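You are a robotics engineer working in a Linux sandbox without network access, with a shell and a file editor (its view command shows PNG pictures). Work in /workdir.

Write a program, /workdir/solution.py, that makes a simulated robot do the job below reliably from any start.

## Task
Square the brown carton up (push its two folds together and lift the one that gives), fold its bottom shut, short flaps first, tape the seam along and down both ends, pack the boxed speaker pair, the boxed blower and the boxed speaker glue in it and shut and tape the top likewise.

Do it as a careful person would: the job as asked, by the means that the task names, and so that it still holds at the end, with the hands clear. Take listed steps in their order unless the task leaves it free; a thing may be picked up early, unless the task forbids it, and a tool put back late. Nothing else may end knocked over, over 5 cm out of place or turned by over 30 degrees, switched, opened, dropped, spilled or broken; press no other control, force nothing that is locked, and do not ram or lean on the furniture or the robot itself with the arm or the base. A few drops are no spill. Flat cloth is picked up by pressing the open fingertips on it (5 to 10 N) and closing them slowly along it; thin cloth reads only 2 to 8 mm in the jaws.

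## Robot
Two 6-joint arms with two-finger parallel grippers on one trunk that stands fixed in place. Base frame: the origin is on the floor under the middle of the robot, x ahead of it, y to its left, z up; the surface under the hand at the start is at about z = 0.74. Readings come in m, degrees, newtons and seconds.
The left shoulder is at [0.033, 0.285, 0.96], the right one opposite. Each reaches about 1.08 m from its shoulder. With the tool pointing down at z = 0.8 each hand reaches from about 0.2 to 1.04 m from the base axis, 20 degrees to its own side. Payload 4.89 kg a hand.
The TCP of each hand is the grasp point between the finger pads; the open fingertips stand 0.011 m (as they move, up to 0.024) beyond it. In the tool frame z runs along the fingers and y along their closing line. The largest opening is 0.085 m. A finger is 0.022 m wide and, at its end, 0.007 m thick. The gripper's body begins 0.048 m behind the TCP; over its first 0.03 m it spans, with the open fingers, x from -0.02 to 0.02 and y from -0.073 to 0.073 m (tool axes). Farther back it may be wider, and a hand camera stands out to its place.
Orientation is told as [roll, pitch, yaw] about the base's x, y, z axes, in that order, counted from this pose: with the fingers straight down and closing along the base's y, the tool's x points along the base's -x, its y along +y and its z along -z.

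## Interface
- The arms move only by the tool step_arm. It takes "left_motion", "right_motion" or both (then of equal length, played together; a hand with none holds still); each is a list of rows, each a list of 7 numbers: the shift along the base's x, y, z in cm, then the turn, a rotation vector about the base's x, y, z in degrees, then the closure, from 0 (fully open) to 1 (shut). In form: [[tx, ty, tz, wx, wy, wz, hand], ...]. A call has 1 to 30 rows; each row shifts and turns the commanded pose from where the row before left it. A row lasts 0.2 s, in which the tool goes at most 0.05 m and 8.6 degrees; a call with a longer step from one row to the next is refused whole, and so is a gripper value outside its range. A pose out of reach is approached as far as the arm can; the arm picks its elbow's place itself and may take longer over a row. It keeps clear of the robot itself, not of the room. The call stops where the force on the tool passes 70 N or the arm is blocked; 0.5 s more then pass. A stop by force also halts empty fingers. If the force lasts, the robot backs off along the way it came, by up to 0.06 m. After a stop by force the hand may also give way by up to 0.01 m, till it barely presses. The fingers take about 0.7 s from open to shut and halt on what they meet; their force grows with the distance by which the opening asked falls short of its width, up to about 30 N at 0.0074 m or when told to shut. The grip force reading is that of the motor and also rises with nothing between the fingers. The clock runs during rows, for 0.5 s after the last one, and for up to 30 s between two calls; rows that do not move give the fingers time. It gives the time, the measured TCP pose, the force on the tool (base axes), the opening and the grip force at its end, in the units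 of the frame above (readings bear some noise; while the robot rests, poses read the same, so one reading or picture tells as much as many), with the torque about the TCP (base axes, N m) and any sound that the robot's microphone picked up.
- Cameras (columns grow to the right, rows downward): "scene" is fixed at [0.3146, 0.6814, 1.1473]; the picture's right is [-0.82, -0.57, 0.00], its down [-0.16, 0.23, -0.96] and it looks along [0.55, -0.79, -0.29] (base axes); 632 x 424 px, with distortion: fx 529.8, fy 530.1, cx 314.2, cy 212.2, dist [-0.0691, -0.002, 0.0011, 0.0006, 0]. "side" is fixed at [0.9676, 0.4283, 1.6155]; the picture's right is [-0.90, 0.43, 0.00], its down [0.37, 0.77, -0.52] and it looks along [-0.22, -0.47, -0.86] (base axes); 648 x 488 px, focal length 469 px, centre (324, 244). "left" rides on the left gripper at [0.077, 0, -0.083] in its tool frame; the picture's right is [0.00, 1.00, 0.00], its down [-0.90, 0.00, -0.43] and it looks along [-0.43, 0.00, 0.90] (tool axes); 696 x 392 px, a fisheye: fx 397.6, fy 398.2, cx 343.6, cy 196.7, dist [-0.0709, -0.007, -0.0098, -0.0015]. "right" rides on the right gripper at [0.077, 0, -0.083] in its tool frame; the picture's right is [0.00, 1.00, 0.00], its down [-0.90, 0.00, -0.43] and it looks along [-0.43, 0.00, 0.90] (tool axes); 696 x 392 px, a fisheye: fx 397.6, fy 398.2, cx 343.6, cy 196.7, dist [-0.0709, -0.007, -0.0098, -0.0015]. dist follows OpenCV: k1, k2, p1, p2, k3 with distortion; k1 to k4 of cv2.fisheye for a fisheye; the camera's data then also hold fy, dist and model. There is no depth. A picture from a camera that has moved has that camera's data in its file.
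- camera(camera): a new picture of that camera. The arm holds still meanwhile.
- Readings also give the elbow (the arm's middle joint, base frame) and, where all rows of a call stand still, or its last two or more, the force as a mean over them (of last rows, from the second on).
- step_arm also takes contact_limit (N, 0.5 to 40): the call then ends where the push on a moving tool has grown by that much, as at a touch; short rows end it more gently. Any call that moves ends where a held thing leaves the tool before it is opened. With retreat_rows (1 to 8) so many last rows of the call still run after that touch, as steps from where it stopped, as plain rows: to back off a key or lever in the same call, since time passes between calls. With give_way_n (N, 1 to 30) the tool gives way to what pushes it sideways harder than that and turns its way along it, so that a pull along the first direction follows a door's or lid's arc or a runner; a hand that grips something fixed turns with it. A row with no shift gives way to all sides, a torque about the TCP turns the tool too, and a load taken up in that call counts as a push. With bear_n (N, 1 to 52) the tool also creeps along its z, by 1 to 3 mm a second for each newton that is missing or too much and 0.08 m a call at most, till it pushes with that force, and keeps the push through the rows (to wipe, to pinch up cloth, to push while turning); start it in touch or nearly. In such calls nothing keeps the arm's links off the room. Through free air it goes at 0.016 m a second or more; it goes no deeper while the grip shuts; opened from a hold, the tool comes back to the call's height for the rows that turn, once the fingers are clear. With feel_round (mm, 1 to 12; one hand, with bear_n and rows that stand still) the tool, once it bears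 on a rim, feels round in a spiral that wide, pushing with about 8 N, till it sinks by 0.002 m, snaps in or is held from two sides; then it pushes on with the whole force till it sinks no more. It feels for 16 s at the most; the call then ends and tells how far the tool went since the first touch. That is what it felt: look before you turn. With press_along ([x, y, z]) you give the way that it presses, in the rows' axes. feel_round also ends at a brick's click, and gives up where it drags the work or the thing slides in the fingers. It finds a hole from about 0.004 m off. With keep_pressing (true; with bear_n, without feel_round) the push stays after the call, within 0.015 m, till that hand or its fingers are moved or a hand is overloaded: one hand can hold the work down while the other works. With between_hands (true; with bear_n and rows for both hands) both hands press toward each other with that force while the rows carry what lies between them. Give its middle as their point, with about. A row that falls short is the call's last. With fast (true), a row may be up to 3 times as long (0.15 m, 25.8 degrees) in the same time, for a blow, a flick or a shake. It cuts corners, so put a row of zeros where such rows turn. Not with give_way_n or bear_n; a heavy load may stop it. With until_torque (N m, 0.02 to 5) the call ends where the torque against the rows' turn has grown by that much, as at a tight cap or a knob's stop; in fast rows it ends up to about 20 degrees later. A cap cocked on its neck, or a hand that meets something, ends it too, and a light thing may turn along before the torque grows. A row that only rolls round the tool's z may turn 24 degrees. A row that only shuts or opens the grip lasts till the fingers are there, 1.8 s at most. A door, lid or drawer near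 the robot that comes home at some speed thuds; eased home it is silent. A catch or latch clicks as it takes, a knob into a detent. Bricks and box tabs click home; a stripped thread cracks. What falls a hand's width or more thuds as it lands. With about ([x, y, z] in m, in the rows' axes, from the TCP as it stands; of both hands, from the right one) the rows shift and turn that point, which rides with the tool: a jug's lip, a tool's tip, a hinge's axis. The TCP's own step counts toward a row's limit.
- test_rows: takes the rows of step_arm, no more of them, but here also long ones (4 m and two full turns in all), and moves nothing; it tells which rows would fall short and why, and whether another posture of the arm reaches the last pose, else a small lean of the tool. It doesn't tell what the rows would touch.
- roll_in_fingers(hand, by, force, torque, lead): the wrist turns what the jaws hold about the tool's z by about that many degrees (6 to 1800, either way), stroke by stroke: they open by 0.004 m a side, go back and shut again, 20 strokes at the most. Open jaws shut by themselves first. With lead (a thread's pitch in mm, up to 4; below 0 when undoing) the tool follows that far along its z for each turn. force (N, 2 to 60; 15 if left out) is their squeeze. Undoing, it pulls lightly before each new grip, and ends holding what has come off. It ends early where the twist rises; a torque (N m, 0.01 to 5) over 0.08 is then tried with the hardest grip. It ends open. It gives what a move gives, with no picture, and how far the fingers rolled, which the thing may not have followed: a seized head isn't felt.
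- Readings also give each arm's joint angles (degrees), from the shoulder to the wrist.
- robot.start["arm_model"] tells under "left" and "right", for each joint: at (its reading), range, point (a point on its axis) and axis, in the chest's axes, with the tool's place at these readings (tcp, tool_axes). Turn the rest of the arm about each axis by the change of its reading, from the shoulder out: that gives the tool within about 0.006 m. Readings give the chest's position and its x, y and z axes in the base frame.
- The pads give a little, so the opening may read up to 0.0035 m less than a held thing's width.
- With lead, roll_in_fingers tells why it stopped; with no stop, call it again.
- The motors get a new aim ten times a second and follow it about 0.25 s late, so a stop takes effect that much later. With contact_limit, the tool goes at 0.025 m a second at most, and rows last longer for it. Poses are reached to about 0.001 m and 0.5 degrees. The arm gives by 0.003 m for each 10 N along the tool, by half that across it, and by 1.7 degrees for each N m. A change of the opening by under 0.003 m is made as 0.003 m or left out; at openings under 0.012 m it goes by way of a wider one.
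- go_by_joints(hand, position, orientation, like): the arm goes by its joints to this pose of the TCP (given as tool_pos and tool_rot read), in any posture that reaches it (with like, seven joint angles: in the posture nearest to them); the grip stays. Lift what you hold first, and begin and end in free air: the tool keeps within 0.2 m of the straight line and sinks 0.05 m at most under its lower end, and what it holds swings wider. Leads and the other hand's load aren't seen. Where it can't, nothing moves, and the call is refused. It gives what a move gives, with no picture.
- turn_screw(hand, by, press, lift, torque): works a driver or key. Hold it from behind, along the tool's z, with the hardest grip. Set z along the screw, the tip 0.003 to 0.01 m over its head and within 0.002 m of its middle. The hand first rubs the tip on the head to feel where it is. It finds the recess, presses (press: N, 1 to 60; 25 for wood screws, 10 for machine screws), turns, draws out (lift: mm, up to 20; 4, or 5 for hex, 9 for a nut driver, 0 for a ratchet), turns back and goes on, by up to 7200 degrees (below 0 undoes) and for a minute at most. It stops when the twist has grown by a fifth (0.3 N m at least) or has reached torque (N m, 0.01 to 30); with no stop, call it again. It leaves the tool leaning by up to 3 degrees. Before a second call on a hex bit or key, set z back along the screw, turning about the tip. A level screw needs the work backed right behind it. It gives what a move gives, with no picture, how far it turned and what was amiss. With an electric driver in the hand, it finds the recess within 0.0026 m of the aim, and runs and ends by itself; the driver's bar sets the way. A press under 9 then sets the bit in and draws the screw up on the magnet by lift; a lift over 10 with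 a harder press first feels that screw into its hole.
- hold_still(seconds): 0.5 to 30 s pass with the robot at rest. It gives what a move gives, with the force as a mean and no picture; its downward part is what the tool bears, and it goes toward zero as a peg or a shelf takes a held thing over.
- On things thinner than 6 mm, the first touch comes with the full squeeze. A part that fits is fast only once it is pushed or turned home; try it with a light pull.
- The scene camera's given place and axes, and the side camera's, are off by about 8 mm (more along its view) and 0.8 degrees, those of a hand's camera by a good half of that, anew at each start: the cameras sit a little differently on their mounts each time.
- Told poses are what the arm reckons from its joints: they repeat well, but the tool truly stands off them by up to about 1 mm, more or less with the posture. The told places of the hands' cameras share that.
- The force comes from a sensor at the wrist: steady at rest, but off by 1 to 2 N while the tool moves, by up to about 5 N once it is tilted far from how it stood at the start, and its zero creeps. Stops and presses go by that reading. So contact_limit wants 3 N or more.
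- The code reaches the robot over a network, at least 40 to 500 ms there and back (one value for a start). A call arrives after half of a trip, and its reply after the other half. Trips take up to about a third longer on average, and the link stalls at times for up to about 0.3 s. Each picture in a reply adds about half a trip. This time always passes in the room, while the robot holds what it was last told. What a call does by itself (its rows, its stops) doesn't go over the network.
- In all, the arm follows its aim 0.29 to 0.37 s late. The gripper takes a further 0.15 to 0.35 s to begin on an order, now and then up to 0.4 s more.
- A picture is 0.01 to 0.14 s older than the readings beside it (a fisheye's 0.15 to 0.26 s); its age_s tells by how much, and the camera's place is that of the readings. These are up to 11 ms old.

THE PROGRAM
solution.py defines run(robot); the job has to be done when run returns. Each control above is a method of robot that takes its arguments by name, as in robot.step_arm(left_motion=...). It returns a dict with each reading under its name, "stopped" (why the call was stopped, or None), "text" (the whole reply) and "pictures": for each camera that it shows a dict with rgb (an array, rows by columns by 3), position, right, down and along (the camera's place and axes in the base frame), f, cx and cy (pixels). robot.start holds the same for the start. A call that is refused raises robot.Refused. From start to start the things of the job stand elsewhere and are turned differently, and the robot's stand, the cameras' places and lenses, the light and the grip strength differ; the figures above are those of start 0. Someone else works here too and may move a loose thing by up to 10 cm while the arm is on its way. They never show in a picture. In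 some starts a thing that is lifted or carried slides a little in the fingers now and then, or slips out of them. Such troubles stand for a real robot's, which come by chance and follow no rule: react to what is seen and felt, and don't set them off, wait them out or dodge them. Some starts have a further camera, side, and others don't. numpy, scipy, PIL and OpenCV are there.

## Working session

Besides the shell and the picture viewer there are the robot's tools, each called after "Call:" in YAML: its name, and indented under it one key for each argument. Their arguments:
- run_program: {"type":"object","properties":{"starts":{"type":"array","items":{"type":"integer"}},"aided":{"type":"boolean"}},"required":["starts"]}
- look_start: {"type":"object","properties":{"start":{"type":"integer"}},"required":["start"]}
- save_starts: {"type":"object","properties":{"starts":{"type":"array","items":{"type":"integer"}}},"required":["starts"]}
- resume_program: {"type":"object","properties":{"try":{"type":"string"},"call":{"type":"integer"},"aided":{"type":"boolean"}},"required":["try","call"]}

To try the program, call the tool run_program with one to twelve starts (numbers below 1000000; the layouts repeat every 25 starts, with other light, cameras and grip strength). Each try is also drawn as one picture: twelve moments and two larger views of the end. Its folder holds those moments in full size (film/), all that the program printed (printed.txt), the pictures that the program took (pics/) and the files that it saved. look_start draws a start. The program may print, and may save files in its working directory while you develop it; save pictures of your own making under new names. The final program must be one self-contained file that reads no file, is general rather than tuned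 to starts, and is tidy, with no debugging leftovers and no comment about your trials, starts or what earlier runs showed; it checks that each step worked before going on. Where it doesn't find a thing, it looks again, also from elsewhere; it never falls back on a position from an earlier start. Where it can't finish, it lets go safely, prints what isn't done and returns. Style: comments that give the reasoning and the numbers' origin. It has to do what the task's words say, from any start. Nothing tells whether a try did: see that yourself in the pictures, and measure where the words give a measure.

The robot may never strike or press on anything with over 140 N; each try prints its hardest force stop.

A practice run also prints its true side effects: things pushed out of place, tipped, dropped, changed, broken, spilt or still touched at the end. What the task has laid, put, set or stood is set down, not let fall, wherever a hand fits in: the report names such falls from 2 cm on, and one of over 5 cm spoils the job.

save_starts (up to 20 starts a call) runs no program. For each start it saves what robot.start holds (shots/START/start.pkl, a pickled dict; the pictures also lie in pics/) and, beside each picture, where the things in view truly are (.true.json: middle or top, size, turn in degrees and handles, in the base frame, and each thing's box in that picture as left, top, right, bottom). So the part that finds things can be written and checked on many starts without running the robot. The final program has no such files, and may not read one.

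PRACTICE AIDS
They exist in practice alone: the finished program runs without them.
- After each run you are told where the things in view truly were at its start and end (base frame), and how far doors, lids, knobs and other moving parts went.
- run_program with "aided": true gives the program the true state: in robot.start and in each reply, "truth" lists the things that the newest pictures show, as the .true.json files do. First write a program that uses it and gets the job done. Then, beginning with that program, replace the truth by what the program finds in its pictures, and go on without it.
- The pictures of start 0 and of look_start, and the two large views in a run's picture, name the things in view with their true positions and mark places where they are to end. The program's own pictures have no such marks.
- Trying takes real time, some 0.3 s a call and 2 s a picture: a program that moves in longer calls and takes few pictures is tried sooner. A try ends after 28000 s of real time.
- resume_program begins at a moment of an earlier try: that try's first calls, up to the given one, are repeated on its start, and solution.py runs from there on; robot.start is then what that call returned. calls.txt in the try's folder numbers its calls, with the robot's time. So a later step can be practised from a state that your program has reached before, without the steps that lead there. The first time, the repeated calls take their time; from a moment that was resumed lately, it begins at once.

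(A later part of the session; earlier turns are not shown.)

View /workdir/tmp/m1.png

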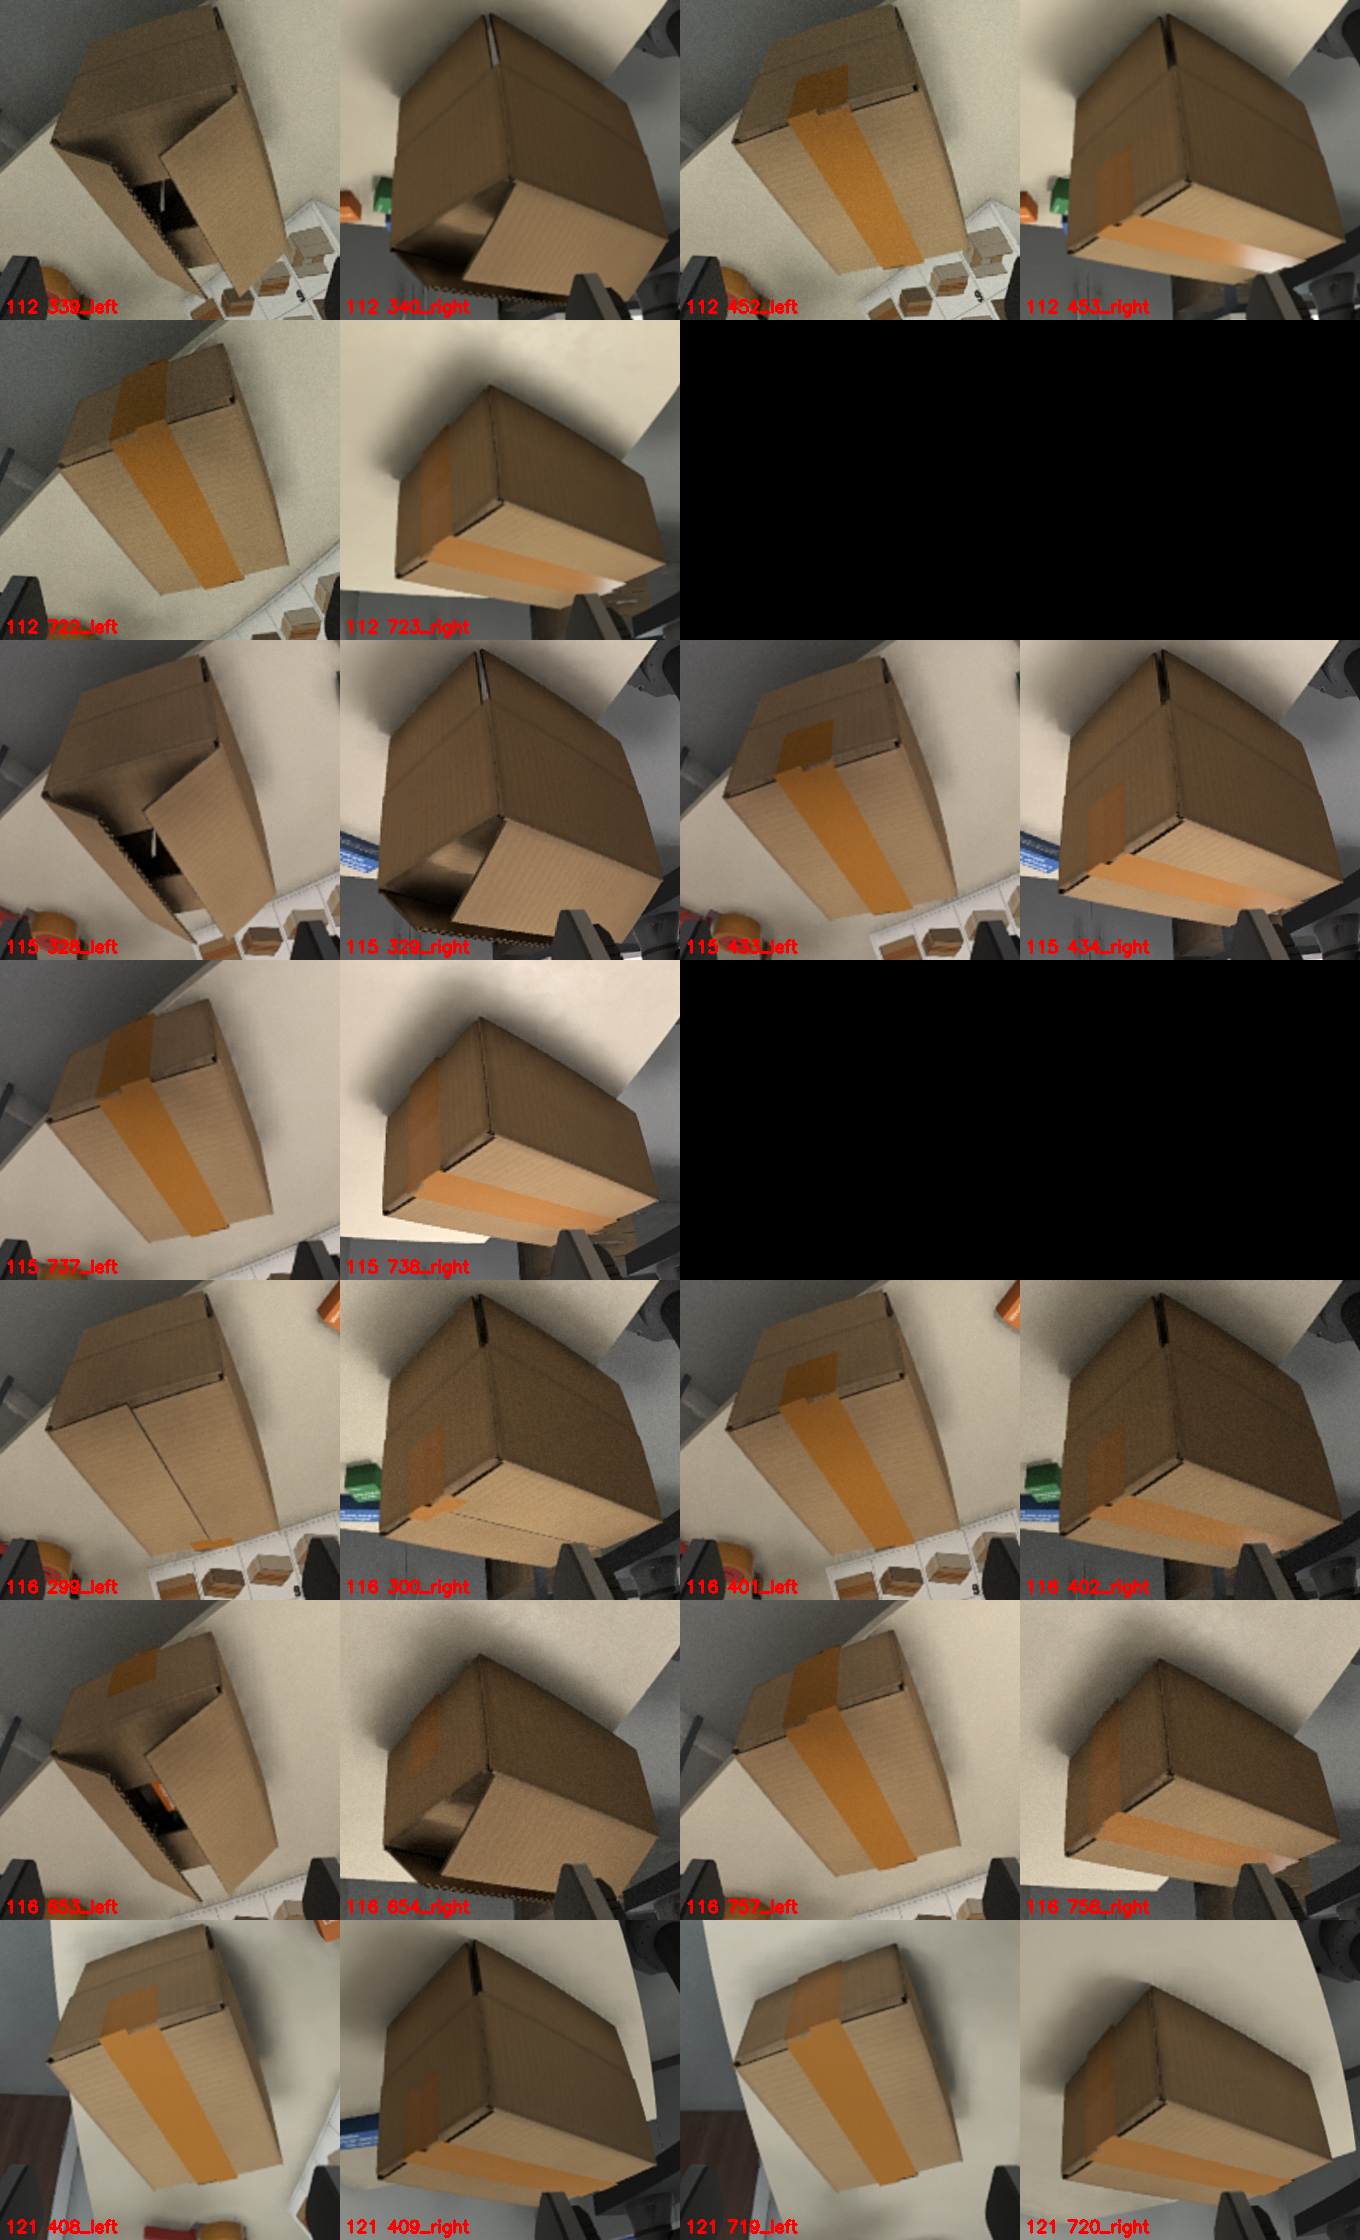

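```bash
cd /workdir && sed -n 1,700p solution.py
```

```text
"""Squares up a flat carton, tapes its bottom, packs three boxes into it and tapes its top."""
import contextlib
import itertools
import math
import re
from collections import namedtuple

import cv2
import numpy as np
from scipy.spatial.transform import Rotation

# ---------------------------------------------------------------------------------------------
# Geometry. Lengths are in metres, angles in degrees, forces in newtons.
# ---------------------------------------------------------------------------------------------

X, Y, Z = np.eye(3)
TABLE = 0.74  # height of the table top, from the robot's description


class Trouble(Exception):
    """A step did not go as planned. Whoever catches it looks again before going on."""


class Lost(Exception):
    """The job cannot go on."""


def vec(*values):
    return np.array(values, float)


def norm(v):
    return np.linalg.norm(v, axis=-1)


def unit(v):
    return v / norm(v)[..., None]


def sin(angle):
    return math.sin(math.radians(angle))


def cos(angle):
    return math.cos(math.radians(angle))


def bearing(v):
    return math.degrees(math.atan2(v[1], v[0]))


def nearest_angle(angle, like, period):
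    """The one of angle + k * period that lies nearest to like."""
    return (angle - like + period / 2) % period - period / 2 + like


def rotation(rotation_vector):
    return Rotation.from_rotvec(rotation_vector, degrees=True).as_matrix()


def rot(axis, angle):
    return rotation(axis * angle)


def turn_between(R0, R1):
    return Rotation.from_matrix(R1 @ R0.T).as_rotvec(degrees=True)


def blend(a, b, share):
    return a + (b - a) * share


# ---------------------------------------------------------------------------------------------
# The arms
# ---------------------------------------------------------------------------------------------

HANDS = ('left', 'right')
SIDE = {'left': 1, 'right': -1}
DOWN = np.diag([-1.0, 1.0, -1.0])  # tool axes at roll = pitch = yaw = 0
MIRROR = np.diag([1.0, -1.0, 1.0])
WIDE = 0.085                       # the largest opening
SHOULDER = vec(0.06, -0.42, 0.96)  # where the right arm's first two axes cross (arm_model)
STRETCH, UTMOST = 0.805, 0.815     # upper arm and forearm add up to 0.817; as a rule, keep a little in hand
MOST_SPIN = 170                    # the last joint goes to 175
MOST_ASIDE = 0.66                  # for the wrist; the forearm stands out 0.2 further, and a wall may be near

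# A pose of a hand: TCP, tool axes, opening, and the least number of rows to get there.
# What is left as None stays as it was.
Pose = namedtuple('Pose', 'p R width rows', defaults=(None, None, None, 1))


def tips(point, R, width, edge=0.0):
    """The pose that has the fingertips at point; edge picks a spot along their 22 mm width.

    The tips stand 11 mm beyond the TCP when open and swing out to 24.5 mm as they shut.
    """
    length = 0.0245 - 0.0135 * (width / WIDE) ** 2.2
    return Pose(point - R @ vec(edge, 0, length), R, width)


def aloft(x, y, z, heading=0, lean=0):
    return Pose(vec(x, y, z), rot(Z, heading) @ rot(Y, -lean) @ DOWN, WIDE)


PARKED = {'left': aloft(0.6, 0.3, 1.1), 'right': aloft(0.6, -0.5, 1.1)}


def raised(pose, height):
    return pose._replace(p=pose.p + height * Z)


def posture(hand, pose):
    """The arm's heading and three wrist angles at a pose, and the span from shoulder to wrist.

    From arm_model: the wrist's centre lies 0.242 behind the TCP and 0.134 beside the plane of the
    arm, and the forearm ends 0.1 short of it. The left arm is the mirror image of the right.
    """
    p, R = (MIRROR @ pose.p, MIRROR @ pose.R @ MIRROR) if hand == 'left' else pose[:2]
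    wrist = p - 0.242 * R[:, 2] - SHOULDER
    heading = bearing(wrist) - math.degrees(math.asin(min(1, 0.134 / norm(wrist[:2]))))
    ahead, beside = rot(Z, heading)[:, :2].T
    link = unit(np.cross(R[:, 2], beside))
    pitch = bearing((link @ ahead, -link[2]))
    swing = math.degrees(math.acos(R[:, 2] @ beside))
    spin = bearing((-link @ R[:, 0], np.cross(R[:, 0], link) @ R[:, 2]))
    forearm = wrist - 0.1 * link
    return vec(heading, pitch, swing, spin), math.hypot(forearm @ ahead, forearm[2])


def axes_of(hand, angles):
    """The tool axes that belong to the angles of posture()."""
    R = rot(Z, angles[0]) @ rot(Y, angles[1]) @ rot(X, 90 - angles[2]) @ DOWN @ rot(Z, angles[3])
    return MIRROR @ R @ MIRROR if hand == 'left' else R


def span(hand, pose):
    return posture(hand, pose)[1]


def overreach(hand, pose):
    """By how much a pose lies out of reach; a degree beyond the wrist's range counts as a millimetre."""
    (_, _, swing, spin), length = posture(hand, pose)
    return max(0, length - STRETCH + 0.005, abs(pose.p[1] - 0.242 * pose.R[1, 2]) - MOST_ASIDE,
               (abs(spin) - MOST_SPIN) / 1000, (abs(swing - 90) - 75) / 1000)


def outward(hand, point):
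    """The level direction from a hand's shoulder to a point."""
    shoulder = MIRROR @ SHOULDER if hand == 'left' else SHOULDER
    return unit((point - shoulder) * vec(1, 1, 0))


def within_reach(hand, pose, stretch):
    """The pose, drawn toward the shoulder as far as is needed to reach it."""
    for _ in range(3):
        excess = span(hand, pose) - stretch
        if excess > 0:
            pose = pose._replace(p=pose.p - excess * outward(hand, pose.p))
    return pose


def between(hand, a, b, count):
    """count poses from just after a up to b. Wide turns follow the joints, to stay in their range."""
    shares = np.arange(1, count + 1) / count
    turn = turn_between(a.R, b.R)
    first, last = posture(hand, a)[0], posture(hand, b)[0]
    if norm(turn) > 40 or abs(last[3] - first[3]) > 180:
        axes = [axes_of(hand, blend(first, last, k)) for k in shares]
    else:
        axes = [rotation(turn * k) @ a.R for k in shares]
    return [Pose(blend(a.p, b.p, k), R, b.width) for k, R in zip(shares, axes)]


def rows_needed(hand, a, b, step, turn):
    axes = [a.R] + [pose.R for pose in between(hand, a, b, 10)]
    angle = 10.3 * max(norm(turn_between(u, v)) for u, v in zip(axes, axes[1:]))
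    return max(b.rows, math.ceil(norm(b.p - a.p) / step - 1e-6), math.ceil(angle / turn - 1e-6))


class Arms:
    """Moves the hands through absolute poses and keeps what they feel and hear."""

    def __init__(self, robot):
        self.robot = robot
        self.reading = robot.start
        self.aim = {hand: self.measured(hand)._replace(width=WIDE) for hand in HANDS}
        self.holding = {}  # for each hand that carries something, the pose in which to put it back
        self.heard = ''

    def measured(self, hand):
        R = Rotation.from_euler('xyz', self.reading[hand + '_tool_rot'], degrees=True).as_matrix()
        return Pose(vec(*self.reading[hand + '_tool_pos']), R @ DOWN, self.opening(hand))

    def opening(self, hand):
        return self.reading[hand + '_width']

    def force(self, hand):
        return vec(*self.reading[hand + '_wrist_force'])

    def adopt(self, hand):
        """Take the measured pose as the aim, as the robot does after a stop."""
        self.aim[hand] = self.measured(hand)._replace(width=self.aim[hand].width)

    def rest(self):
        """Stand still for a moment, so that poses and forces read steady."""
        self.reading = self.robot.hold_still(seconds=0.5)
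        for hand in HANDS:
            # A pose adopted under load is off by what the arm gave; a free hand shows by how much.
            is_free = hand not in self.holding and norm(self.force(hand)) < 5
            if is_free and norm(self.measured(hand).p - self.aim[hand].p) > 0.0015:
                self.adopt(hand)

    def move(self, left=None, right=None, step=0.04, turn=8.0, exact=True, stretch=STRETCH, **options):
        """Move through poses, by at most step and turn a row. Tells whether a touch ended it.

        Paths of equal length are played in time with each other. Unless exact, it will do to get
        as far as the joints allow.
        """
        paths = {hand: [path] if isinstance(path, Pose) else path
                 for hand, path in zip(HANDS, (left, right)) if path}
        rows = self.split(paths, step, turn, stretch)
        while any(rows.values()):
            idle = {hand: [self.aim[hand]] for hand in HANDS if hand not in rows}
            stopped, done = self.play({hand: poses[:30] for hand, poses in rows.items()}, options), 30
            lost = re.search(r'row (\d+)(?: \((\w+) hand\))?: the held thing left', stopped or '')
            for hand in list(self.holding):
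                if self.opening(hand) < 0.01 or lost and lost[2] == hand:
                    del self.holding[hand]
                    raise Trouble(f'what the {hand} hand held has slipped out')
            if lost:
                # The robot takes a flap that springs off the fingers for a lost load. Go on, and
                # renew the other hand's push, which the stop has ended.
                if idle:
                    self.play(idle, {})
                rest = {hand: poses[min(int(lost[1]), len(poses)) - 1:] for hand, poses in rows.items()}
                rows, done = self.split(rest, step, turn, stretch), 0
            elif stopped and 'contact_limit' in options and 'changed by' in stopped:
                return True
            elif stopped and not exact and not self.reading['stopped']:
                return False
            elif stopped:
                raise Trouble(stopped)
            rows = {hand: poses[done:] for hand, poses in rows.items()}
        return False

    def both(self, *pairs, **options):
        """Move both hands through pairs of poses, each given by hand."""
        return self.move(*([pair[hand] for pair in pairs] for hand in HANDS), **options)

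    def one(self, hand, *poses, **options):
        return self.move(**{hand: list(poses)}, **options)

    def shift(self, hand, offset, **options):
        return self.one(hand, Pose(self.aim[hand].p + offset), **options)

    def alone(self, hand, *poses):
        """Move a hand while the other gets out of its way."""
        self.move(**{**PARKED, hand: list(poses)})

    def set_opening(self, hand, width):
        self.one(hand, Pose(width=width, rows=5))

    def withdraw(self):
        """Let go of what is pressed or pinched and back out; lift what is carried clear of the flaps."""
        for hand in HANDS:
            self.adopt(hand)
        empty = [hand for hand in HANDS if hand not in self.holding]
        # Giving way by 1.5 mm a newton frees the hand; the sensor's own offset makes little of that.
        self.move(**{hand: Pose(self.aim[hand].p + np.clip(0.0015 * self.force(hand), -0.02, 0.02),
                                width=min(WIDE, self.opening(hand) + 0.012), rows=6) for hand in empty}, exact=False)
        paths = {}
        for hand, (p, R, *_) in self.aim.items():
            out = p - 0.04 * R[:, 2] if hand in empty else p + FLAP * Z
            paths[hand] = [Pose(out), Pose(vec(*out[:2], max(out[2], TABLE + 0.3)))]
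        self.move(**paths, step=0.02, exact=False)

    def split(self, paths, step, turn, stretch):
        """One pose a row for each hand. A row out of reach would end the call, so none is."""
        legs = {}
        for hand, path in paths.items():
            stops = [self.aim[hand]]
            for pose in path:
                if hand in self.holding:
                    pose = pose._replace(width=None)
                filled = [old if new is None else new for old, new in zip(stops[-1], pose)]
                stops.append(within_reach(hand, Pose(*filled), stretch))
                # Quick moves go through free air and may be cut short; slow ones may not.
                if step < 0.015 and norm(stops[-1].p - filled[0]) > 0.004:
                    raise Trouble(f'{filled[0].round(2)} is too far for the {hand} hand')
            legs[hand] = list(zip(stops, stops[1:]))
        counts = {hand: [max(1, rows_needed(hand, a, b, step, turn)) for a, b in legs[hand]] for hand in legs}
        if len({len(c) for c in counts.values()}) == 1:
            counts = dict.fromkeys(legs, np.max(list(counts.values()), axis=0))
        rows = {hand: [within_reach(hand, pose, stretch) for (a, b), count in zip(legs[hand], counts[hand])
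                       for pose in between(hand, a, b, count)] for hand in legs}
        longest = max(map(len, rows.values()), default=0)
        return {hand: poses + poses[-1:] * (longest - len(poses)) for hand, poses in rows.items()}

    def play(self, rows, options):
        """One call of step_arm. Gives the reason why it stopped, if it did."""
        motions = {}
        for hand, poses in rows.items():
            motions[hand + '_motion'] = [
                [float(v) for v in (*100 * (b.p - a.p), *turn_between(a.R, b.R), 1 - b.width / WIDE)]
                for a, b in zip([self.aim[hand]] + poses, poses)]
        self.reading = self.robot.step_arm(**motions, **options)
        self.heard += ' '.join(re.findall(r'heard: .*', self.reading['text']))
        stopped = self.reading['stopped']
        self.aim.update({hand: poses[-1] for hand, poses in rows.items()})
        for hand in HANDS:
            aim, there = self.aim[hand], self.measured(hand)
            if self.reading['stopped'] or 'bear_n' in options and hand in rows:
                self.adopt(hand)
            elif norm(there.p - aim.p) > 0.02 or norm(turn_between(there.R, aim.R)) > 10:
                self.adopt(hand)
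                stopped = f'the {hand} hand fell short of its aim'
        return stopped

    def press(self, hand, way, force, zero, stiffness=3300, widest=np.inf):
        """Move a hand along way, by 2 cm at most, until it pushes with that force. Gives how far.

        zero is its reading in free air. The stiffness (N/m) is the arm's own unless what it pushes
        on gives more. It pushes no harder once its fingers are prised wider than widest.
        """
        gone, before = 0.0, np.inf
        for _ in range(12):
            missing = force + (self.force(hand) - zero) @ way
            if abs(missing) < max(1.2, 0.15 * force) or missing > 0 and self.opening(hand) > widest:
                return gone
            # While the force hardly grows, something soft is giving way: take longer steps.
            eager = 2 if 0.8 * before < missing else 1
            step, before = np.clip(eager * missing / stiffness, -0.005, 0.005), abs(missing)
            if gone + step > 0.02:
                break
            gone += step
            self.shift(hand, step * way, step=0.003)
        if missing > force / 2:
            raise Trouble(f'the {hand} hand found nothing to press on')
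        return gone

    def squeeze(self, poses_at, gap, across, force, zero):
        """Narrow poses_at(gap) until the hands press toward each other with force. Gives the gap."""
        least = gap - 0.016
        while True:
            felt = (self.force('left') - self.force('right') - zero) @ across / 2
            if felt > 0.85 * force:
< truncated lines 347-365 >
...hinge this much lower, to lie under the long ones
END, FLANK = (LENGTH + BOARD) / 2, (WIDTH + BOARD) / 2  # from the middle to the flaps' hinges
FLAT = 1.5                     # the angle between the walls of the flat carton
RIGHT, FAR, LEFT, NEAR = range(4)

# Boxes in the order of packing: length, width, height.
BOXES = {'speaker pair': vec(0.15, 0.052, 0.03),
         'blower': vec(0.078, 0.056, 0.03),
         'speaker glue': vec(0.05, 0.05, 0.036)}

# The tape gun lies on its side. In its frame x runs to the nose and z up from the table.
HANDLE, HANDLE_SIZE = vec(-0.087, -0.0175, 0.029), vec(0.128, 0.021, 0.03)
HANDLE_END = HANDLE - HANDLE_SIZE[0] / 2 * X
ROLL, ROLL_RADIUS, TAPE_WIDTH = vec(0.0365, 0.008, 0.029), 0.054, 0.048
ROLLER, ROLLER_RADIUS = vec(0.1415, -0.0505, 0.029), 0.012
PLATE = np.array([(-0.037, -0.03, 0), (0.145, -0.057, 0), (0.07, 0.025, 0), (-0.037, 0.025, 0)])

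CUBE = np.array(list(itertools.product((0, 1), repeat=3)), float)


def block(corner, *edges):
    """The vertices of the block that three edges span from a corner."""
    return corner + CUBE @ np.array(edges)


def upright_block(middle, size):
    return block(middle - size / 2, *np.diag(size))


def cylinder(middle, radius, height):
    return np.array([middle + vec(radius * cos(a), radius * sin(a), z)
                     for a in range(0, 360, 15) for z in (-height / 2, height / 2)])


def middle_of(thing):
    vertices = np.vstack(thing.solids())
    return (vertices.min(0) + vertices.max(0)) / 2


class Place(namedtuple('Place', 'x y heading')):
    """Where something stands on the table."""
    SPREADS = 0.02, 0.02, 12

    @property
    def Q(self):
        return rot(Z, self.heading)

    def at(self, x, y, z):
        """A point given in the thing's own axes, with z counted from the table."""
        return vec(self.x, self.y, TABLE) + self.Q @ vec(x, y, z)

    def put(self, solids):
        origin, Q = self.at(0, 0, 0), self.Q
        return [origin + solid @ Q.T for solid in solids]

    def moved(self, offset):
        return Place(self.x + offset[0], self.y + offset[1], self.heading)

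    def is_near(self, other, distance, angle):
        turn = nearest_angle(self.heading - other.heading, 0, 360)
        return math.dist(self[:2], other[:2]) < distance and abs(turn) < angle

    def toward(self, other, share):
        return Place(*blend(vec(*self), vec(*other), share))


ORIGIN = Place(0, 0, 0)


class Thing:
    least_match = 0.72  # the share of its outline that must lie on edges
    least_points = 16   # and how many points of it at least
    dull_below = 0.0    # the height under which its outline cannot be trusted

    def variants(self):
        return []

    def screens(self, eye):
        """Its parts of other colours that are in the way when it is seen from eye."""
        return []

    def fallen(self):
        """Lists of the ways in which it may lie after a fall, the likelier first."""
        return []


class Carton(namedtuple('Carton', 'stance place corner flaps', defaults=((0,) * 4,)), Thing):
    """The carton as it is now.

    stance: 'lying' on a long wall, 'upended' on its open top flaps, 'tipped' onto its far end
            while it is turned over, or 'upright' on its bottom.
    place:  lying, the middle of its left fold, with x along the tube and away from the robot;
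            else the middle of its walls, with x along the seam and away from the robot.
    corner: the angle between the walls, 90 when it is square.
    flaps:  how far those being worked on are folded in: right, far, left, near.
    """
    name, colours, period = 'carton', ('card', 'tape'), 180

    @property
    def Q(self):
        return self.place.Q

    @property
    def rim(self):
        """The height of the long flaps' hinges over the table, when it stands."""
        return HEIGHT + (FLAP - 0.001 if self.stance == 'upended' else BOARD / 2)

    @property
    def waist(self):
        """The height of its middle over the table, when it is square."""
        return {'lying': FLANK + BOARD / 2, 'tipped': END + BOARD / 2}.get(self.stance, self.rim - HEIGHT / 2)

    def at(self, x, y, z):
        """A point in the standing carton's axes, with z counted from its rim."""
        return self.place.at(x, y, self.rim + z)

    def solids(self):
        """Four walls and eight flaps. The walls hinge on their inner faces, the flaps at mid-thickness."""
        along, across = LENGTH / 2 * X, WIDTH / 2 * vec(cos(self.corner), sin(self.corner), 0)
        corners = [-along - across, along - across, along + across, across - along]
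        below = 90 if self.stance == 'upright' else 0
        solids = []
        for k, (a, b) in enumerate(zip(corners, corners[1:] + corners[:1])):
            run = unit(b - a)
            out, half = vec(run[1], -run[0], 0), HEIGHT / 2 - (TUCK if k in (FAR, NEAR) else 0)
            solids.append(block(a - half * Z, b - a, BOARD * out, 2 * half * Z))
            for up, angle in ((Z, self.flaps[k]), (-Z, below)):
                face = BOARD * (out * cos(angle) + up * sin(angle))
                hinge = a + 0.002 * run + BOARD / 2 * out + half * up
                solids.append(block(hinge - face / 2, b - a - 0.004 * run, face,
                                    FLAP * (up * cos(angle) - out * sin(angle))))
        if self.stance == 'lying':
            return self.place.put((solid - corners[0]) @ np.array([-Y, Z, -X]) + BOARD * Z for solid in solids)
        # Out of square, it tips a little further to rest on its end wall.
        tip = rot(Y, 90) @ rot(Z, 90 - self.corner) if self.stance == 'tipped' else np.eye(3)
        return self.place.put(solid @ tip.T + self.waist * Z for solid in solids)

    def unknowns(self):
        return (vec(*self.place, self.corner, *self.flaps),
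                vec(*Place.SPREADS, 8 if self.corner > 5 else 0.3, *[0.3 if self.stance == 'lying' else 6] * 4))

    def adjusted(self, values):
        return Carton(self.stance, Place(*values[:3]), values[3], tuple(values[4:]))

    def variants(self):
        if self.stance == 'lying':
            return [self._replace(corner=corner) for corner in (FLAT, *range(15, 120, 15))]
        return [self._replace(flaps=(*self.flaps[:k], angle, *self.flaps[k + 1:]))
                for k in range(4) for angle in (0, 50, 90)]


class Box(namedtuple('Box', 'name place dropped on_side', defaults=(False, False)), Thing):
    """A box that was dropped may lie on its side. It is packed like that, and still fits under the flaps."""
    dull_below = TABLE + 0.015  # seen at a slant, its glossy sides mirror the table

    @property
    def size(self):
        return BOXES[self.name][[0, 2, 1] if self.on_side else [0, 1, 2]]

    @property
    def colours(self):
        return (self.name,)

    @property
    def period(self):
        return 90 if self.size[0] == self.size[1] else 180

    def solids(self):
        return self.place.put([upright_block(self.size[2] / 2 * Z, self.size)])

    def unknowns(self):
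        return vec(*self.place), vec(*Place.SPREADS)

    def adjusted(self, values):
        return self._replace(place=Place(*values))

    def variants(self):
        return [self._replace(place=self.place._replace(heading=self.place.heading + turn), on_side=on_side)
                for on_side in {False, self.dropped} for turn in (0, 45, 90, 135)]


class Gun(namedtuple('Gun', 'place roll pitch', defaults=(0, 0)), Thing):
    """roll (about its length) and pitch (nose down) are zero unless it has fallen."""
    name, colours, period = 'tape gun', ('tape', 'handle'), 360
    least_match, least_points = 0.6, 60
    COLOURED = upright_block(HANDLE, HANDLE_SIZE), cylinder(ROLL, ROLL_RADIUS, TAPE_WIDTH)
    HULL = np.vstack([*COLOURED, cylinder(ROLL, 0.04, 2 * ROLL[2]), cylinder(ROLLER, ROLLER_RADIUS, 2 * ROLLER[2])])
    # Roll and pitch in which it can rest: on either side, on either edge, and on its nose.
    RESTS = (0, 0), (180, -4), (90, -7), (-90, -21), (-90, 50)
    PROPPED = tuple(itertools.product(range(-135, 181, 45), (-35, 0, 35, 65)))

    @property
    def is_flat(self):
        return math.hypot(self.roll, self.pitch) < 3

    @property
    def axes(self):
        return self.place.Q @ rot(Y, self.pitch) @ rot(X, self.roll)

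    def at(self, points):
        axes = self.axes
        return self.place.at(0, 0, -(self.HULL @ axes[2]).min()) + points @ axes.T

    @property
    def top(self):
        """The point of its surface over the roll's middle, which is about where its weight acts."""
        upright = abs(self.axes[2, 2])
        return self.at(ROLL) + Z / max(upright / ROLL[2], math.sqrt(1 - upright ** 2) / ROLL_RADIUS)

    def solids(self):
        return [self.at(solid) for solid in self.COLOURED]

    def screens(self, eye):
        return [self.at(PLATE)] if (eye - self.at(ROLL)) @ self.axes[:, 2] < 0 else []

    def unknowns(self):
        return vec(*self.place, self.roll, self.pitch), vec(*Place.SPREADS, *[0.01 if self.is_flat else 8] * 2)

    def adjusted(self, values):
        return Gun(Place(*values[:3]), *values[3:])

    def fallen(self):
        return [[Gun(ORIGIN, *angles) for angles in ways] for ways in (self.RESTS, self.PROPPED)]


class Grip(namedtuple('Grip', 'x y z lean')):
    """Where a hand holds a thing, in the thing's frame, and how far it leans back from upright."""

    def on(self, place):
        return Pose(place.at(*self[:3]), place.Q @ rot(Y, -self.lean) @ DOWN)


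class Held(namedtuple('Held', 'thing hand grip'), Thing):
    """A thing in a hand, given by its pose. Between the pads it can slide two ways and turn."""
    least_match = 0.5  # a finger hides part of it

    @property
    def colours(self):
        return self.thing.colours

    def solids(self):
        p, R = self.grip.on(self.thing.place)[:2]
        return [self.hand.p + (solid - p) @ R @ self.hand.R.T for solid in self.thing.solids()]

    def unknowns(self):
        return vec(*self.grip), vec(0.01, 0.0005, 0.01, 12)

    def adjusted(self, values):
        return self._replace(grip=Grip(*values))

    def variants(self):
        return [self._replace(grip=Grip(self.grip.x + slide, *self.grip[1:3], self.grip.lean + turn))
                for slide in (-0.03, -0.015, 0, 0.015, 0.03) for turn in range(-45, 46, 15)]


# ---------------------------------------------------------------------------------------------
# Seeing. Things are told by colour and placed by fitting their outlines to the hands' pictures.
# ---------------------------------------------------------------------------------------------

# A hand camera's place in the tool frame, and its right, down and along axes there.
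CAMERA_AT = vec(0.077, 0, -0.083)
CAMERA_AXES = Rotation.from_matrix(np.column_stack([Y, (-0.903, 0, -0.43), (-0.43, 0, 0.903)])).as_matrix()

# Colours are told by tint: log(red / blue) and log(red / green), less the table's. Shade and the
# camera's colour cast drop out of that. Tape has the card's hue, only stronger.
TINTS = {'card': vec(0.33, 0.15), 'tape': vec(0.8, 0.36), 'handle': vec(1.1, 1.1), 'floor': vec(-0.18, -0.06),
         'speaker pair': vec(-0.79, -0.34), 'blower': vec(1.0, 0.48), 'speaker glue': vec(-0.27, -0.52)}


class Camera:
    """What is learnt about a hand camera: the table's tint in it, and how it truly sits on its mount."""

    def __init__(self):
        self.table_tint = np.zeros(2)
        self.fault = np.zeros(6)  # shift (m) and turn (degrees), in its own axes

    def learn_tint(self, pictures):
        """The table is the brighter half of what lies where the robot works."""
        points = grid(np.arange(0.68, 1, 0.005), np.arange(-0.6, 0.3, 0.005), TABLE)
        tints = np.vstack([p.sample(p.raw_tint, p.pixels(points)) for p in pictures])
        brightness = np.vstack([p.sample(p.brightness, p.pixels(points)) for p in pictures])
        shown = np.isfinite(tints[..., 0])
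        self.table_tint = np.median(tints[shown & (brightness > np.median(brightness[shown]))], axis=0)


class Picture:
    def __init__(self, data, camera):
        self.camera = camera
        self.origin = vec(*data['position'])
        self.axes = Rotation.from_matrix(np.column_stack([data[k] for k in ('right', 'down', 'along')])).as_matrix()
        self.focal, self.centre, self.dist = vec(data['f'], data['fy']), vec(data['cx'], data['cy']), data['dist']
        light = np.log(cv2.GaussianBlur(data['rgb'].astype(np.float32), (0, 0), 0.8) + 4)
        self.brightness = light[..., 1]
        self.raw_tint = light[..., :1] - light[..., :0:-1]
        self.raw_tint[self.hidden()] = np.nan
        self.likenesses = {}

    def hidden(self):
        """Where the hand's own open fingers are, and the lens's dark corners."""
        rows, columns = np.indices(self.brightness.shape)
        mask = (np.hypot(columns - self.centre[0], rows - self.centre[1]) > 0.94 * self.focal[0]).astype(np.uint8)
        for side in (1, -1):
            for corner, size in (((-0.013, 0.039, -0.04), (0.026, 0.024, 0.053)),
                                 ((-0.02, 0.025, -0.06), (0.04, 0.053, 0.04))):
                seen = (block(vec(*corner), *np.diag(size)) * vec(1, side, 1) - CAMERA_AT) @ CAMERA_AXES
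                cv2.fillConvexPoly(mask, cv2.convexHull(self.project(seen).round().astype(np.int32)), 1)
        return mask > 0

    def hide(self, thing):
        """Leave out what a thing covers, so that its colours are not taken for another's."""
        self.raw_tint[cv2.dilate(self.outline(thing.solids())[0], np.ones((9, 9))) > 0] = np.nan
        self.likenesses = {}

    def project(self, seen):
        """Pixels of points given in the camera's axes, by OpenCV's fisheye model."""
        radius = np.hypot(seen[..., 0], seen[..., 1]) + 1e-12
        angle = np.arctan2(radius, seen[..., 2])
        bent = angle * np.polyval([*self.dist[::-1], 1], np.minimum(angle ** 2, 1.6))
        return seen[..., :2] * (bent / radius)[..., None] * self.focal + self.centre

    def pixels(self, points, fault=None):
        fault = self.camera.fault if fault is None else fault
        return self.project(((points - self.origin) @ self.axes - fault[:3]) @ rotation(fault[3:]))

    def likeness(self, colours):
        """For each pixel, from -1 to 1, whether it has one of the colours; not a number if hidden."""
        if colours not in self.likenesses:
            tint, maps = self.raw_tint - self.camera.table_tint, []
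            for colour in colours:
                pure = TINTS[colour] / (TINTS[colour] @ TINTS[colour])
                strength, off_hue = tint @ pure, np.abs(tint @ vec(-pure[1], pure[0]))
                # Shade and gloss leave over half of the strength, and shift the hue a little.
                maps.append(np.minimum(4 * (strength - 0.55), 10 * (0.15 + 0.15 * strength - off_hue)))
            self.likenesses[colours] = np.clip(np.max(maps, axis=0), -1, 1).astype(np.float32)
        return self.likenesses[colours]
```

```bash
cd /workdir && cat src/g_tools.py
```

```text
# ---------------------------------------------------------------------------------------------
# Handling the boxes
# ---------------------------------------------------------------------------------------------

# The shut hand and the wrist as balls: middle in the tool frame, and radius. The last is the camera.
BALLS = np.array([(0, 0, -0.02, 0.03), (0, 0, -0.07, 0.045), (0, 0, -0.15, 0.05), (0, 0, -0.242, 0.06),
                  (*CAMERA_AT, 0.03)])


def room_for(pose, carton):
    """How far a shut hand keeps from the carton, raised flaps and all."""
    middles = pose.p + BALLS[:, :3] @ pose.R.T
    over = middles[:, 2] - TABLE - carton.rim - FLAP
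    return (np.maximum(distance_to(middles[:, :2], *footprint(carton)), over) - BALLS[:, 3]).min()


def slide(arms, carton, hand, top, offsets, force=7):
    """Press a fingertip on top of a thing and draw it over the table.

    The tip holds better (friction about 0.5) than the table (0.3), and the hand can lean far
    out, so this also fetches what cannot be gripped from above.
    """
    def finger(turn, lean):
        # Leaning far, the camera goes on the upper side to stay clear of the table.
        spin = 0 if lean <= 30 else math.copysign(160, turn or SIDE[hand])
        R = rot(Z, bearing(outward(hand, top)) + turn) @ rot(Y, -lean) @ DOWN @ rot(Z, spin)
        return tips(top, R, 0.0, 0.011 * cos(spin))

    def drawback(angles):
        pose = finger(*angles)
        cramped = carton.stance != 'lying' and shortfall(0.02, room_for(pose, carton))
        furthest = max(overreach(hand, Pose(pose.p + way, pose.R)) for way in (0.03 * Z, *np.cumsum(offsets, axis=0)))
        return 10 * furthest + cramped + 1e-5 * (abs(angles[0]) + angles[1])

    pose = finger(*min(itertools.product(range(-135, 136, 15), range(15, 61, 5)), key=drawback))
    arms.alone(hand, raised(pose, 0.15 if carton.stance == 'lying' else 0.22))
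    arms.one(hand, raised(pose, 0.025), stretch=UTMOST)
    if not arms.one(hand, raised(pose, -0.015), step=0.004, stretch=UTMOST, contact_limit=4):
        raise Trouble('the thing to slide is not under the finger')
    height = arms.aim[hand].p[2]
    for offset in offsets:
        pieces = math.ceil(norm(offset) / 0.12)
        for _ in range(pieces):
            if arms.aim[hand].p[2] > height - 0.01:  # else the tip has come off
                # The still rows let the push build up.
                arms.one(hand, Pose(rows=3), Pose(arms.aim[hand].p + offset / pieces), step=0.012,
                         stretch=UTMOST, bear_n=force, press_along=[0, 0, -1])
    arms.shift(hand, 0.02 * Z, step=0.01)
    arms.shift(hand, 0.12 * Z)


# How each box is packed: the place of its middle along the carton, what it lies on (height over
# the table), how far from its middle it is gripped, and how far the hand leans back. The open
# hand only fits on the carton's centre line, so the small boxes go on the long one; all keep to
# the far part, where the near flap does not sweep when it is creased. Offsets and leans keep the
# camera off the near flap and the hand's back off the far one.
HEADROOM = 0.025  # what is left between the stack and the short flaps
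Berth = namedtuple('Berth', 'x floor offset lean')
BERTHS = {'speaker pair': Berth(0.019, 0.007, 0.0, 0),
          'blower': Berth(0.004, 0.037, 0.012, 0),
          'speaker glue': Berth(0.074, 0.037, 0.0, 15)}


def box_grip(box):
    """The left hand's grip on a box, with its tips 9 mm over the box's underside."""
    berth = BERTHS[box.name]
    tip = vec(berth.offset, 0, 0.009 + 0.011 * sin(berth.lean))
    return Grip(*tips(tip, rot(Y, -berth.lean) @ DOWN, box.size[1]).p, berth.lean)


def pick_box(arms, box):
    width = box.size[1]
    grip = box_grip(box).on(box.place)._replace(width=width + 0.018)
    arms.alone('left', raised(grip, 0.15), raised(grip, 0.04))
    if arms.move(left=grip, step=0.005, contact_limit=5):
        raise Trouble(f'a finger came down on something at the {box.name}')
    arms.set_opening('left', 0.0)
    if abs(arms.opening('left') - width + 0.001) > 0.004:
        raise Trouble(f'the {box.name} is not between the fingers')
    arms.holding['left'] = grip._replace(width=None)
    arms.shift('left', 0.05 * Z, step=0.02)


def carry(arms, hand, pose):
    """Rise to the height of a pose before going over to it, and only then come down."""
    here = arms.aim[hand].p
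    high = max(here[2], pose.p[2])
    arms.one(hand, Pose(vec(*here[:2], high)), pose._replace(p=vec(*pose.p[:2], high)), pose)


def set_down(arms, hand, pose, below, highest=np.inf):
    """Lower what a hand holds until it rests, at most below under pose, and let go of it."""
    arms.one(hand, raised(pose, -below), step=0.005, contact_limit=5)
    if arms.aim[hand].p[2] - pose.p[2] > highest:
        raise Trouble('what was being set down met something on the way')
    del arms.holding[hand]
    arms.set_opening(hand, arms.opening(hand) + 0.012)
    arms.shift(hand, -0.04 * arms.aim[hand].R[:, 2], step=0.01)


def put_back(arms, hand, pose):
    """Lay what a hand holds on the table."""
    carry(arms, hand, raised(pose, 0.17))
    arms.one(hand, raised(pose, 0.04), step=0.03)
    set_down(arms, hand, pose, 0.012)
    arms.shift(hand, 0.14 * Z)


# ---------------------------------------------------------------------------------------------
# Handling the tape gun
# ---------------------------------------------------------------------------------------------

# The gun's weight turns it nose down between the pads until the handle's end rests against the
# palm, at a lean of about 35 degrees. Taken like that from the first, it has nowhere to sag to.
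GUN_GRIP = Grip(-0.054, HANDLE[1], HANDLE[2] - 0.001, 33)
GUN_PUSH = 16  # a fingertip must press this hard to draw the gun's 4.5 N along


def pinch_gun(arms, grip):
    over = Pose(grip.p - 0.05 * grip.R[:, 2], grip.R, 0.048)
    arms.move(right=[raised(over, 0.12), over])
    if arms.move(right=Pose(grip.p), step=0.005, contact_limit=6):
        raise Trouble('a finger came down on the gun')
    arms.set_opening('right', 0.0)
    if not 0.017 < arms.opening('right') < 0.027:
        raise Trouble("the gun's handle is not between the fingers")


def take_gun(arms, grip):
    pinch_gun(arms, grip)
    arms.holding['right'] = grip
    arms.shift('right', 0.03 * Z, step=0.005)


def grip_at_end(gun, short, lean=0, spin=0):
    """A grip so far short of the handle's end, whichever side is up, with the tips just past its centre line."""
    R = rot(Z, bearing(gun.axes[:, 1]) - 90) @ rot(Y, -lean) @ DOWN @ rot(Z, spin)
    return tips(gun.at(HANDLE_END + short * X) - 0.006 * Z, R, HANDLE_SIZE[1])._replace(width=0.0)


def lifting_grip(gun):
    grip = grip_at_end(gun, 0.035)
    return Pose(grip.p, axes_of('right', np.clip(posture('right', grip)[0], -MOST_SPIN, MOST_SPIN)))


def right_gun(arms, gun, place):
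    """Lift a gun that lies on its wrong side by the end of its handle, and turn it over its nose to lie at place."""
    def nose_on_table(slope):
        nose = vec(ROLLER[0] + ROLLER_RADIUS, 0, 0)
        tip = place.at(*nose + rot(Y, slope) @ (HANDLE_END + 0.035 * X - nose))
        # The gun may swing down between the pads or stay level in them. Leaning by 110 degrees
        # takes it past the vertical either way, and from there on the table turns it.
        return tips(tip, place.Q @ rot(Y, -min(110, 35 + 1.5 * slope)) @ DOWN, 0.0)

    take_gun(arms, lifting_grip(gun))
    hanging = [Pose(vec(*gun.top[:2], TABLE + 0.34)), Pose(place.at(0.15, 0, 0.34), place.Q @ DOWN)]
    arms.move(right=[*hanging, raised(nose_on_table(75), 0.05)], step=0.025)
    arms.move(right=[nose_on_table(slope) for slope in range(75, 4, -5)], step=0.015)
    set_down(arms, 'right', nose_on_table(0), 0.01)
    arms.shift('right', 0.14 * Z)


def shoving_way(gun, goal, carton):
    """The best poses in which to slide a gun to goal by its handle, and whether that way is clear.

    The camera limits the lean: further back it would meet the table, further forward the roll.
    """
    options, least = [], nearest_angle(goal.heading - gun.place.heading, 0, 360)
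    for turn in (least, least - math.copysign(360, least)):
        end = goal._replace(heading=gun.place.heading + turn)
        guns = [gun] + [Gun(gun.place.toward(end, k / 24)) for k in range(1, 25)]
        swept = distance_to(np.vstack([each.at(Gun.HULL) for each in guns])[:, :2], *footprint(carton)).min()
        for lean, spin in itertools.product(range(-15, 46, 15), (0, 180)):
            way = [grip_at_end(each, 0.02, lean, spin) for each in guns]
            cramped = shortfall(0.04, min(swept, *(room_for(pose, carton) for pose in way)))
            excess = [overreach('right', pose) for pose in way]
            wound_up = max(abs(posture('right', pose)[0][3]) for pose in way) > MOST_SPIN
            drawback = 10 * wound_up + cramped + sum(excess) + 1e-6 * (abs(turn) + abs(lean))
            options.append((drawback, way, not cramped and excess[0] <= excess[-1]))
    return min(options, key=lambda option: option[0])[1:]


def shove_gun(arms, way):
    pinch_gun(arms, way[0])
    arms.move(right=way[1:], step=0.02, turn=6)
    arms.set_opening('right', 0.04)
    arms.shift('right', -0.04 * way[-1].R[:, 2], step=0.02)
    arms.shift('right', 0.14 * Z)


def as_near_as_reached(place):
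    """The place itself or, if the gun cannot be slid that far, one that is up to 35 mm and 22 degrees off it."""
    out = outward('right', place.at(0, 0, 0))
    in_line = place.heading + np.clip(nearest_angle(bearing(out) - place.heading, 0, 360), -22, 22)
    nearest = place.moved(-0.035 * out)._replace(heading=in_line)
    places = [place.toward(nearest, k / 10) for k in range(10)]
    return next((each for each in places if span('right', grip_at_end(Gun(each), 0.02, 45)) < STRETCH - 0.005), nearest)


def tape_seam(arms, carton, grip):
    """Roll tape up the far end, along the seam and down the near end, and cut it there.

    The left hand holds the flaps shut and the carton still: first across the seam at the near
    end, then, once the tape holds the flaps, beside the roller's way. Tape takes about 4 N to
    stick, so the roller bears with 7, or with less if that begins to prise the fingers apart.
    """
    Q, tail, zeros, widest = carton.Q, -0.044, {}, arms.opening('right') + 0.0006

    def across_seam(z):
        return tips(carton.at(-0.055, 0, z), Q @ rot(Y, -25) @ DOWN, 0.08, 0.011)

    def beside_seam(y, z):
        return tips(carton.at(0, y, z), Q @ rot(X, -45) @ rot(Z, 90) @ DOWN, 0.08, -0.011)

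    def hold_down(*poses):
        arms.move(left=list(poses[:-1]))
        zero = arms.force('left')
        arms.move(left=poses[-1], step=0.008)
        arms.press('left', -Z, 22, zero)

    def gun_at(x, z, tilt, y=0.0):
        """The roller at a point and across the seam, the nose down and swung outward by tilt."""
        axes = Q @ rot(Y, -tilt) @ np.column_stack([-Z, X, -Y])
        # Nose down, the gun's sag works itself out of the grip: by the near end that is 3.5 degrees,
        # or 12 mm at the roller, which is all the tape may lie off the seam. So steer against it.
        y += np.interp(x, (-END, END), (0.012, 0.001))
        return Pose(carton.at(x, y, z) + axes @ (grip[:3] - ROLLER), axes @ grip.on(ORIGIN).R)

    def roll(x, z, tilt, way=None, stiffness=None, force=7):
        """Roll to a point, then bear along way. Gives how much further that took the roller."""
        if 'snap' in arms.heard:
            raise Trouble('the tape has parted too soon')
        arms.move(right=gun_at(x, z, tilt), step=0.005, turn=4)
        return 0.0 if way is None else arms.press('right', Q @ way, force, zeros[tilt], stiffness, widest)

    def take_zero(tilt):
        arms.rest()
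        zeros[tilt] = arms.force('right')

    # The sensor's zero changes by up to 5 N with the tilt, so it is taken in free air at each.
    for tilt in (70, 62, 45, 20):
        arms.move(right=gun_at(0.11, 0.09, tilt, -0.25))
        take_zero(tilt)
    hold_down(across_seam(0.12), across_seam(0.075), across_seam(0.004))
    approach = [gun_at(0.15, 0.0, -5, -0.16), gun_at(0.15, -0.03, -5), gun_at(0.145, tail, -5)]
    arms.move(right=approach)
    take_zero(-5)

    arms.heard = ''
    x = END + ROLLER_RADIUS - 0.003
    for z in np.linspace(tail, -0.003, 4):
        x -= roll(x, z, -5, -X, 800)
    if 'rip' not in arms.heard:
        arms.move(right=approach[1::-1], step=0.02)
        raise Trouble('no tape was heard to come off the roll')
    # The grip has given by some millimetres, so the way round the edge counts from the wall as
    # felt, and the roller rises until the edge no longer holds it back.
    roll(x, 0.007, -5)
    for z in np.arange(ROLLER_RADIUS, 0.03, 0.003):
        roll(x - 0.006, z, -5)
        if (arms.force('right') - zeros[-5]) @ Q @ X < 3.5:
            break
    for x in (x - 0.018, 0.05, 0.01):
        z -= roll(x, z, -5, -Z, 3000)
    # If the top is not felt at the height it has, the gun has slid along between the pads.
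    grip, z = grip._replace(x=grip.x - z + ROLLER_RADIUS), ROLLER_RADIUS

    arms.move(left=across_seam(0.012)._replace(width=WIDE), step=0.005)
    arms.shift('left', 0.03 * Z)
    hold_down(Pose(arms.aim['left'].p + Q @ vec(0, 0.16, 0.02)), beside_seam(0.12, 0.05),
              beside_seam(0.055, 0.015), beside_seam(0.055, 0.003))

    # Tilted by 70 degrees the roll clears the rim while the roller goes down the near end, and
    # the wall's push has little leverage to prise the fingers apart.
    for x, tilt in ((-0.02, 20), (-0.05, 45), (-0.075, 62), (-END + 0.008, 70)):
        z -= roll(x, z, tilt, -Z, 3000)
    x = -END - BOARD / 2 - ROLLER_RADIUS
    roll(x + 0.006, z - 0.001, 70)
    roll(x - 0.001, z - 0.006, 70)
    roll(x - 0.004, -0.004, 70)
    take_zero(70)  # now with the tape's pull
    # The grip gives, so the tail is measured by ear: the roll rips for every 2 cm, and three rips
    # take it halfway down the wall. Further down it would run onto the other seam's tail.
    rips = arms.heard.count('rip') + 3
    for z in (-0.008, -0.018, *np.arange(-0.026, -0.048, -0.004)):
        x += roll(x, z, 70, X, 1200, 6.5)
        if z < -0.02 and arms.heard.count('rip') >= rips:
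            break

    # Tilting back brings the blade onto the tape.
    for tilt in range(40, 9, -3):
        roll(x - 0.005, z, tilt)
        if 'snap' in arms.heard:
            break
    arms.move(right=gun_at(x - 0.04, z, 45), step=0.01)
    arms.move(left=beside_seam(0.055, 0.015)._replace(width=WIDE), step=0.005)
    arms.move(left=beside_seam(0.17, 0.12))
    arms.move(right=[gun_at(-0.15, 0.05, 45, -0.04), gun_at(0.05, 0.05, 10, -0.22)])
    if 'snap' not in arms.heard:
        raise Trouble('the tape was not heard to part')
```

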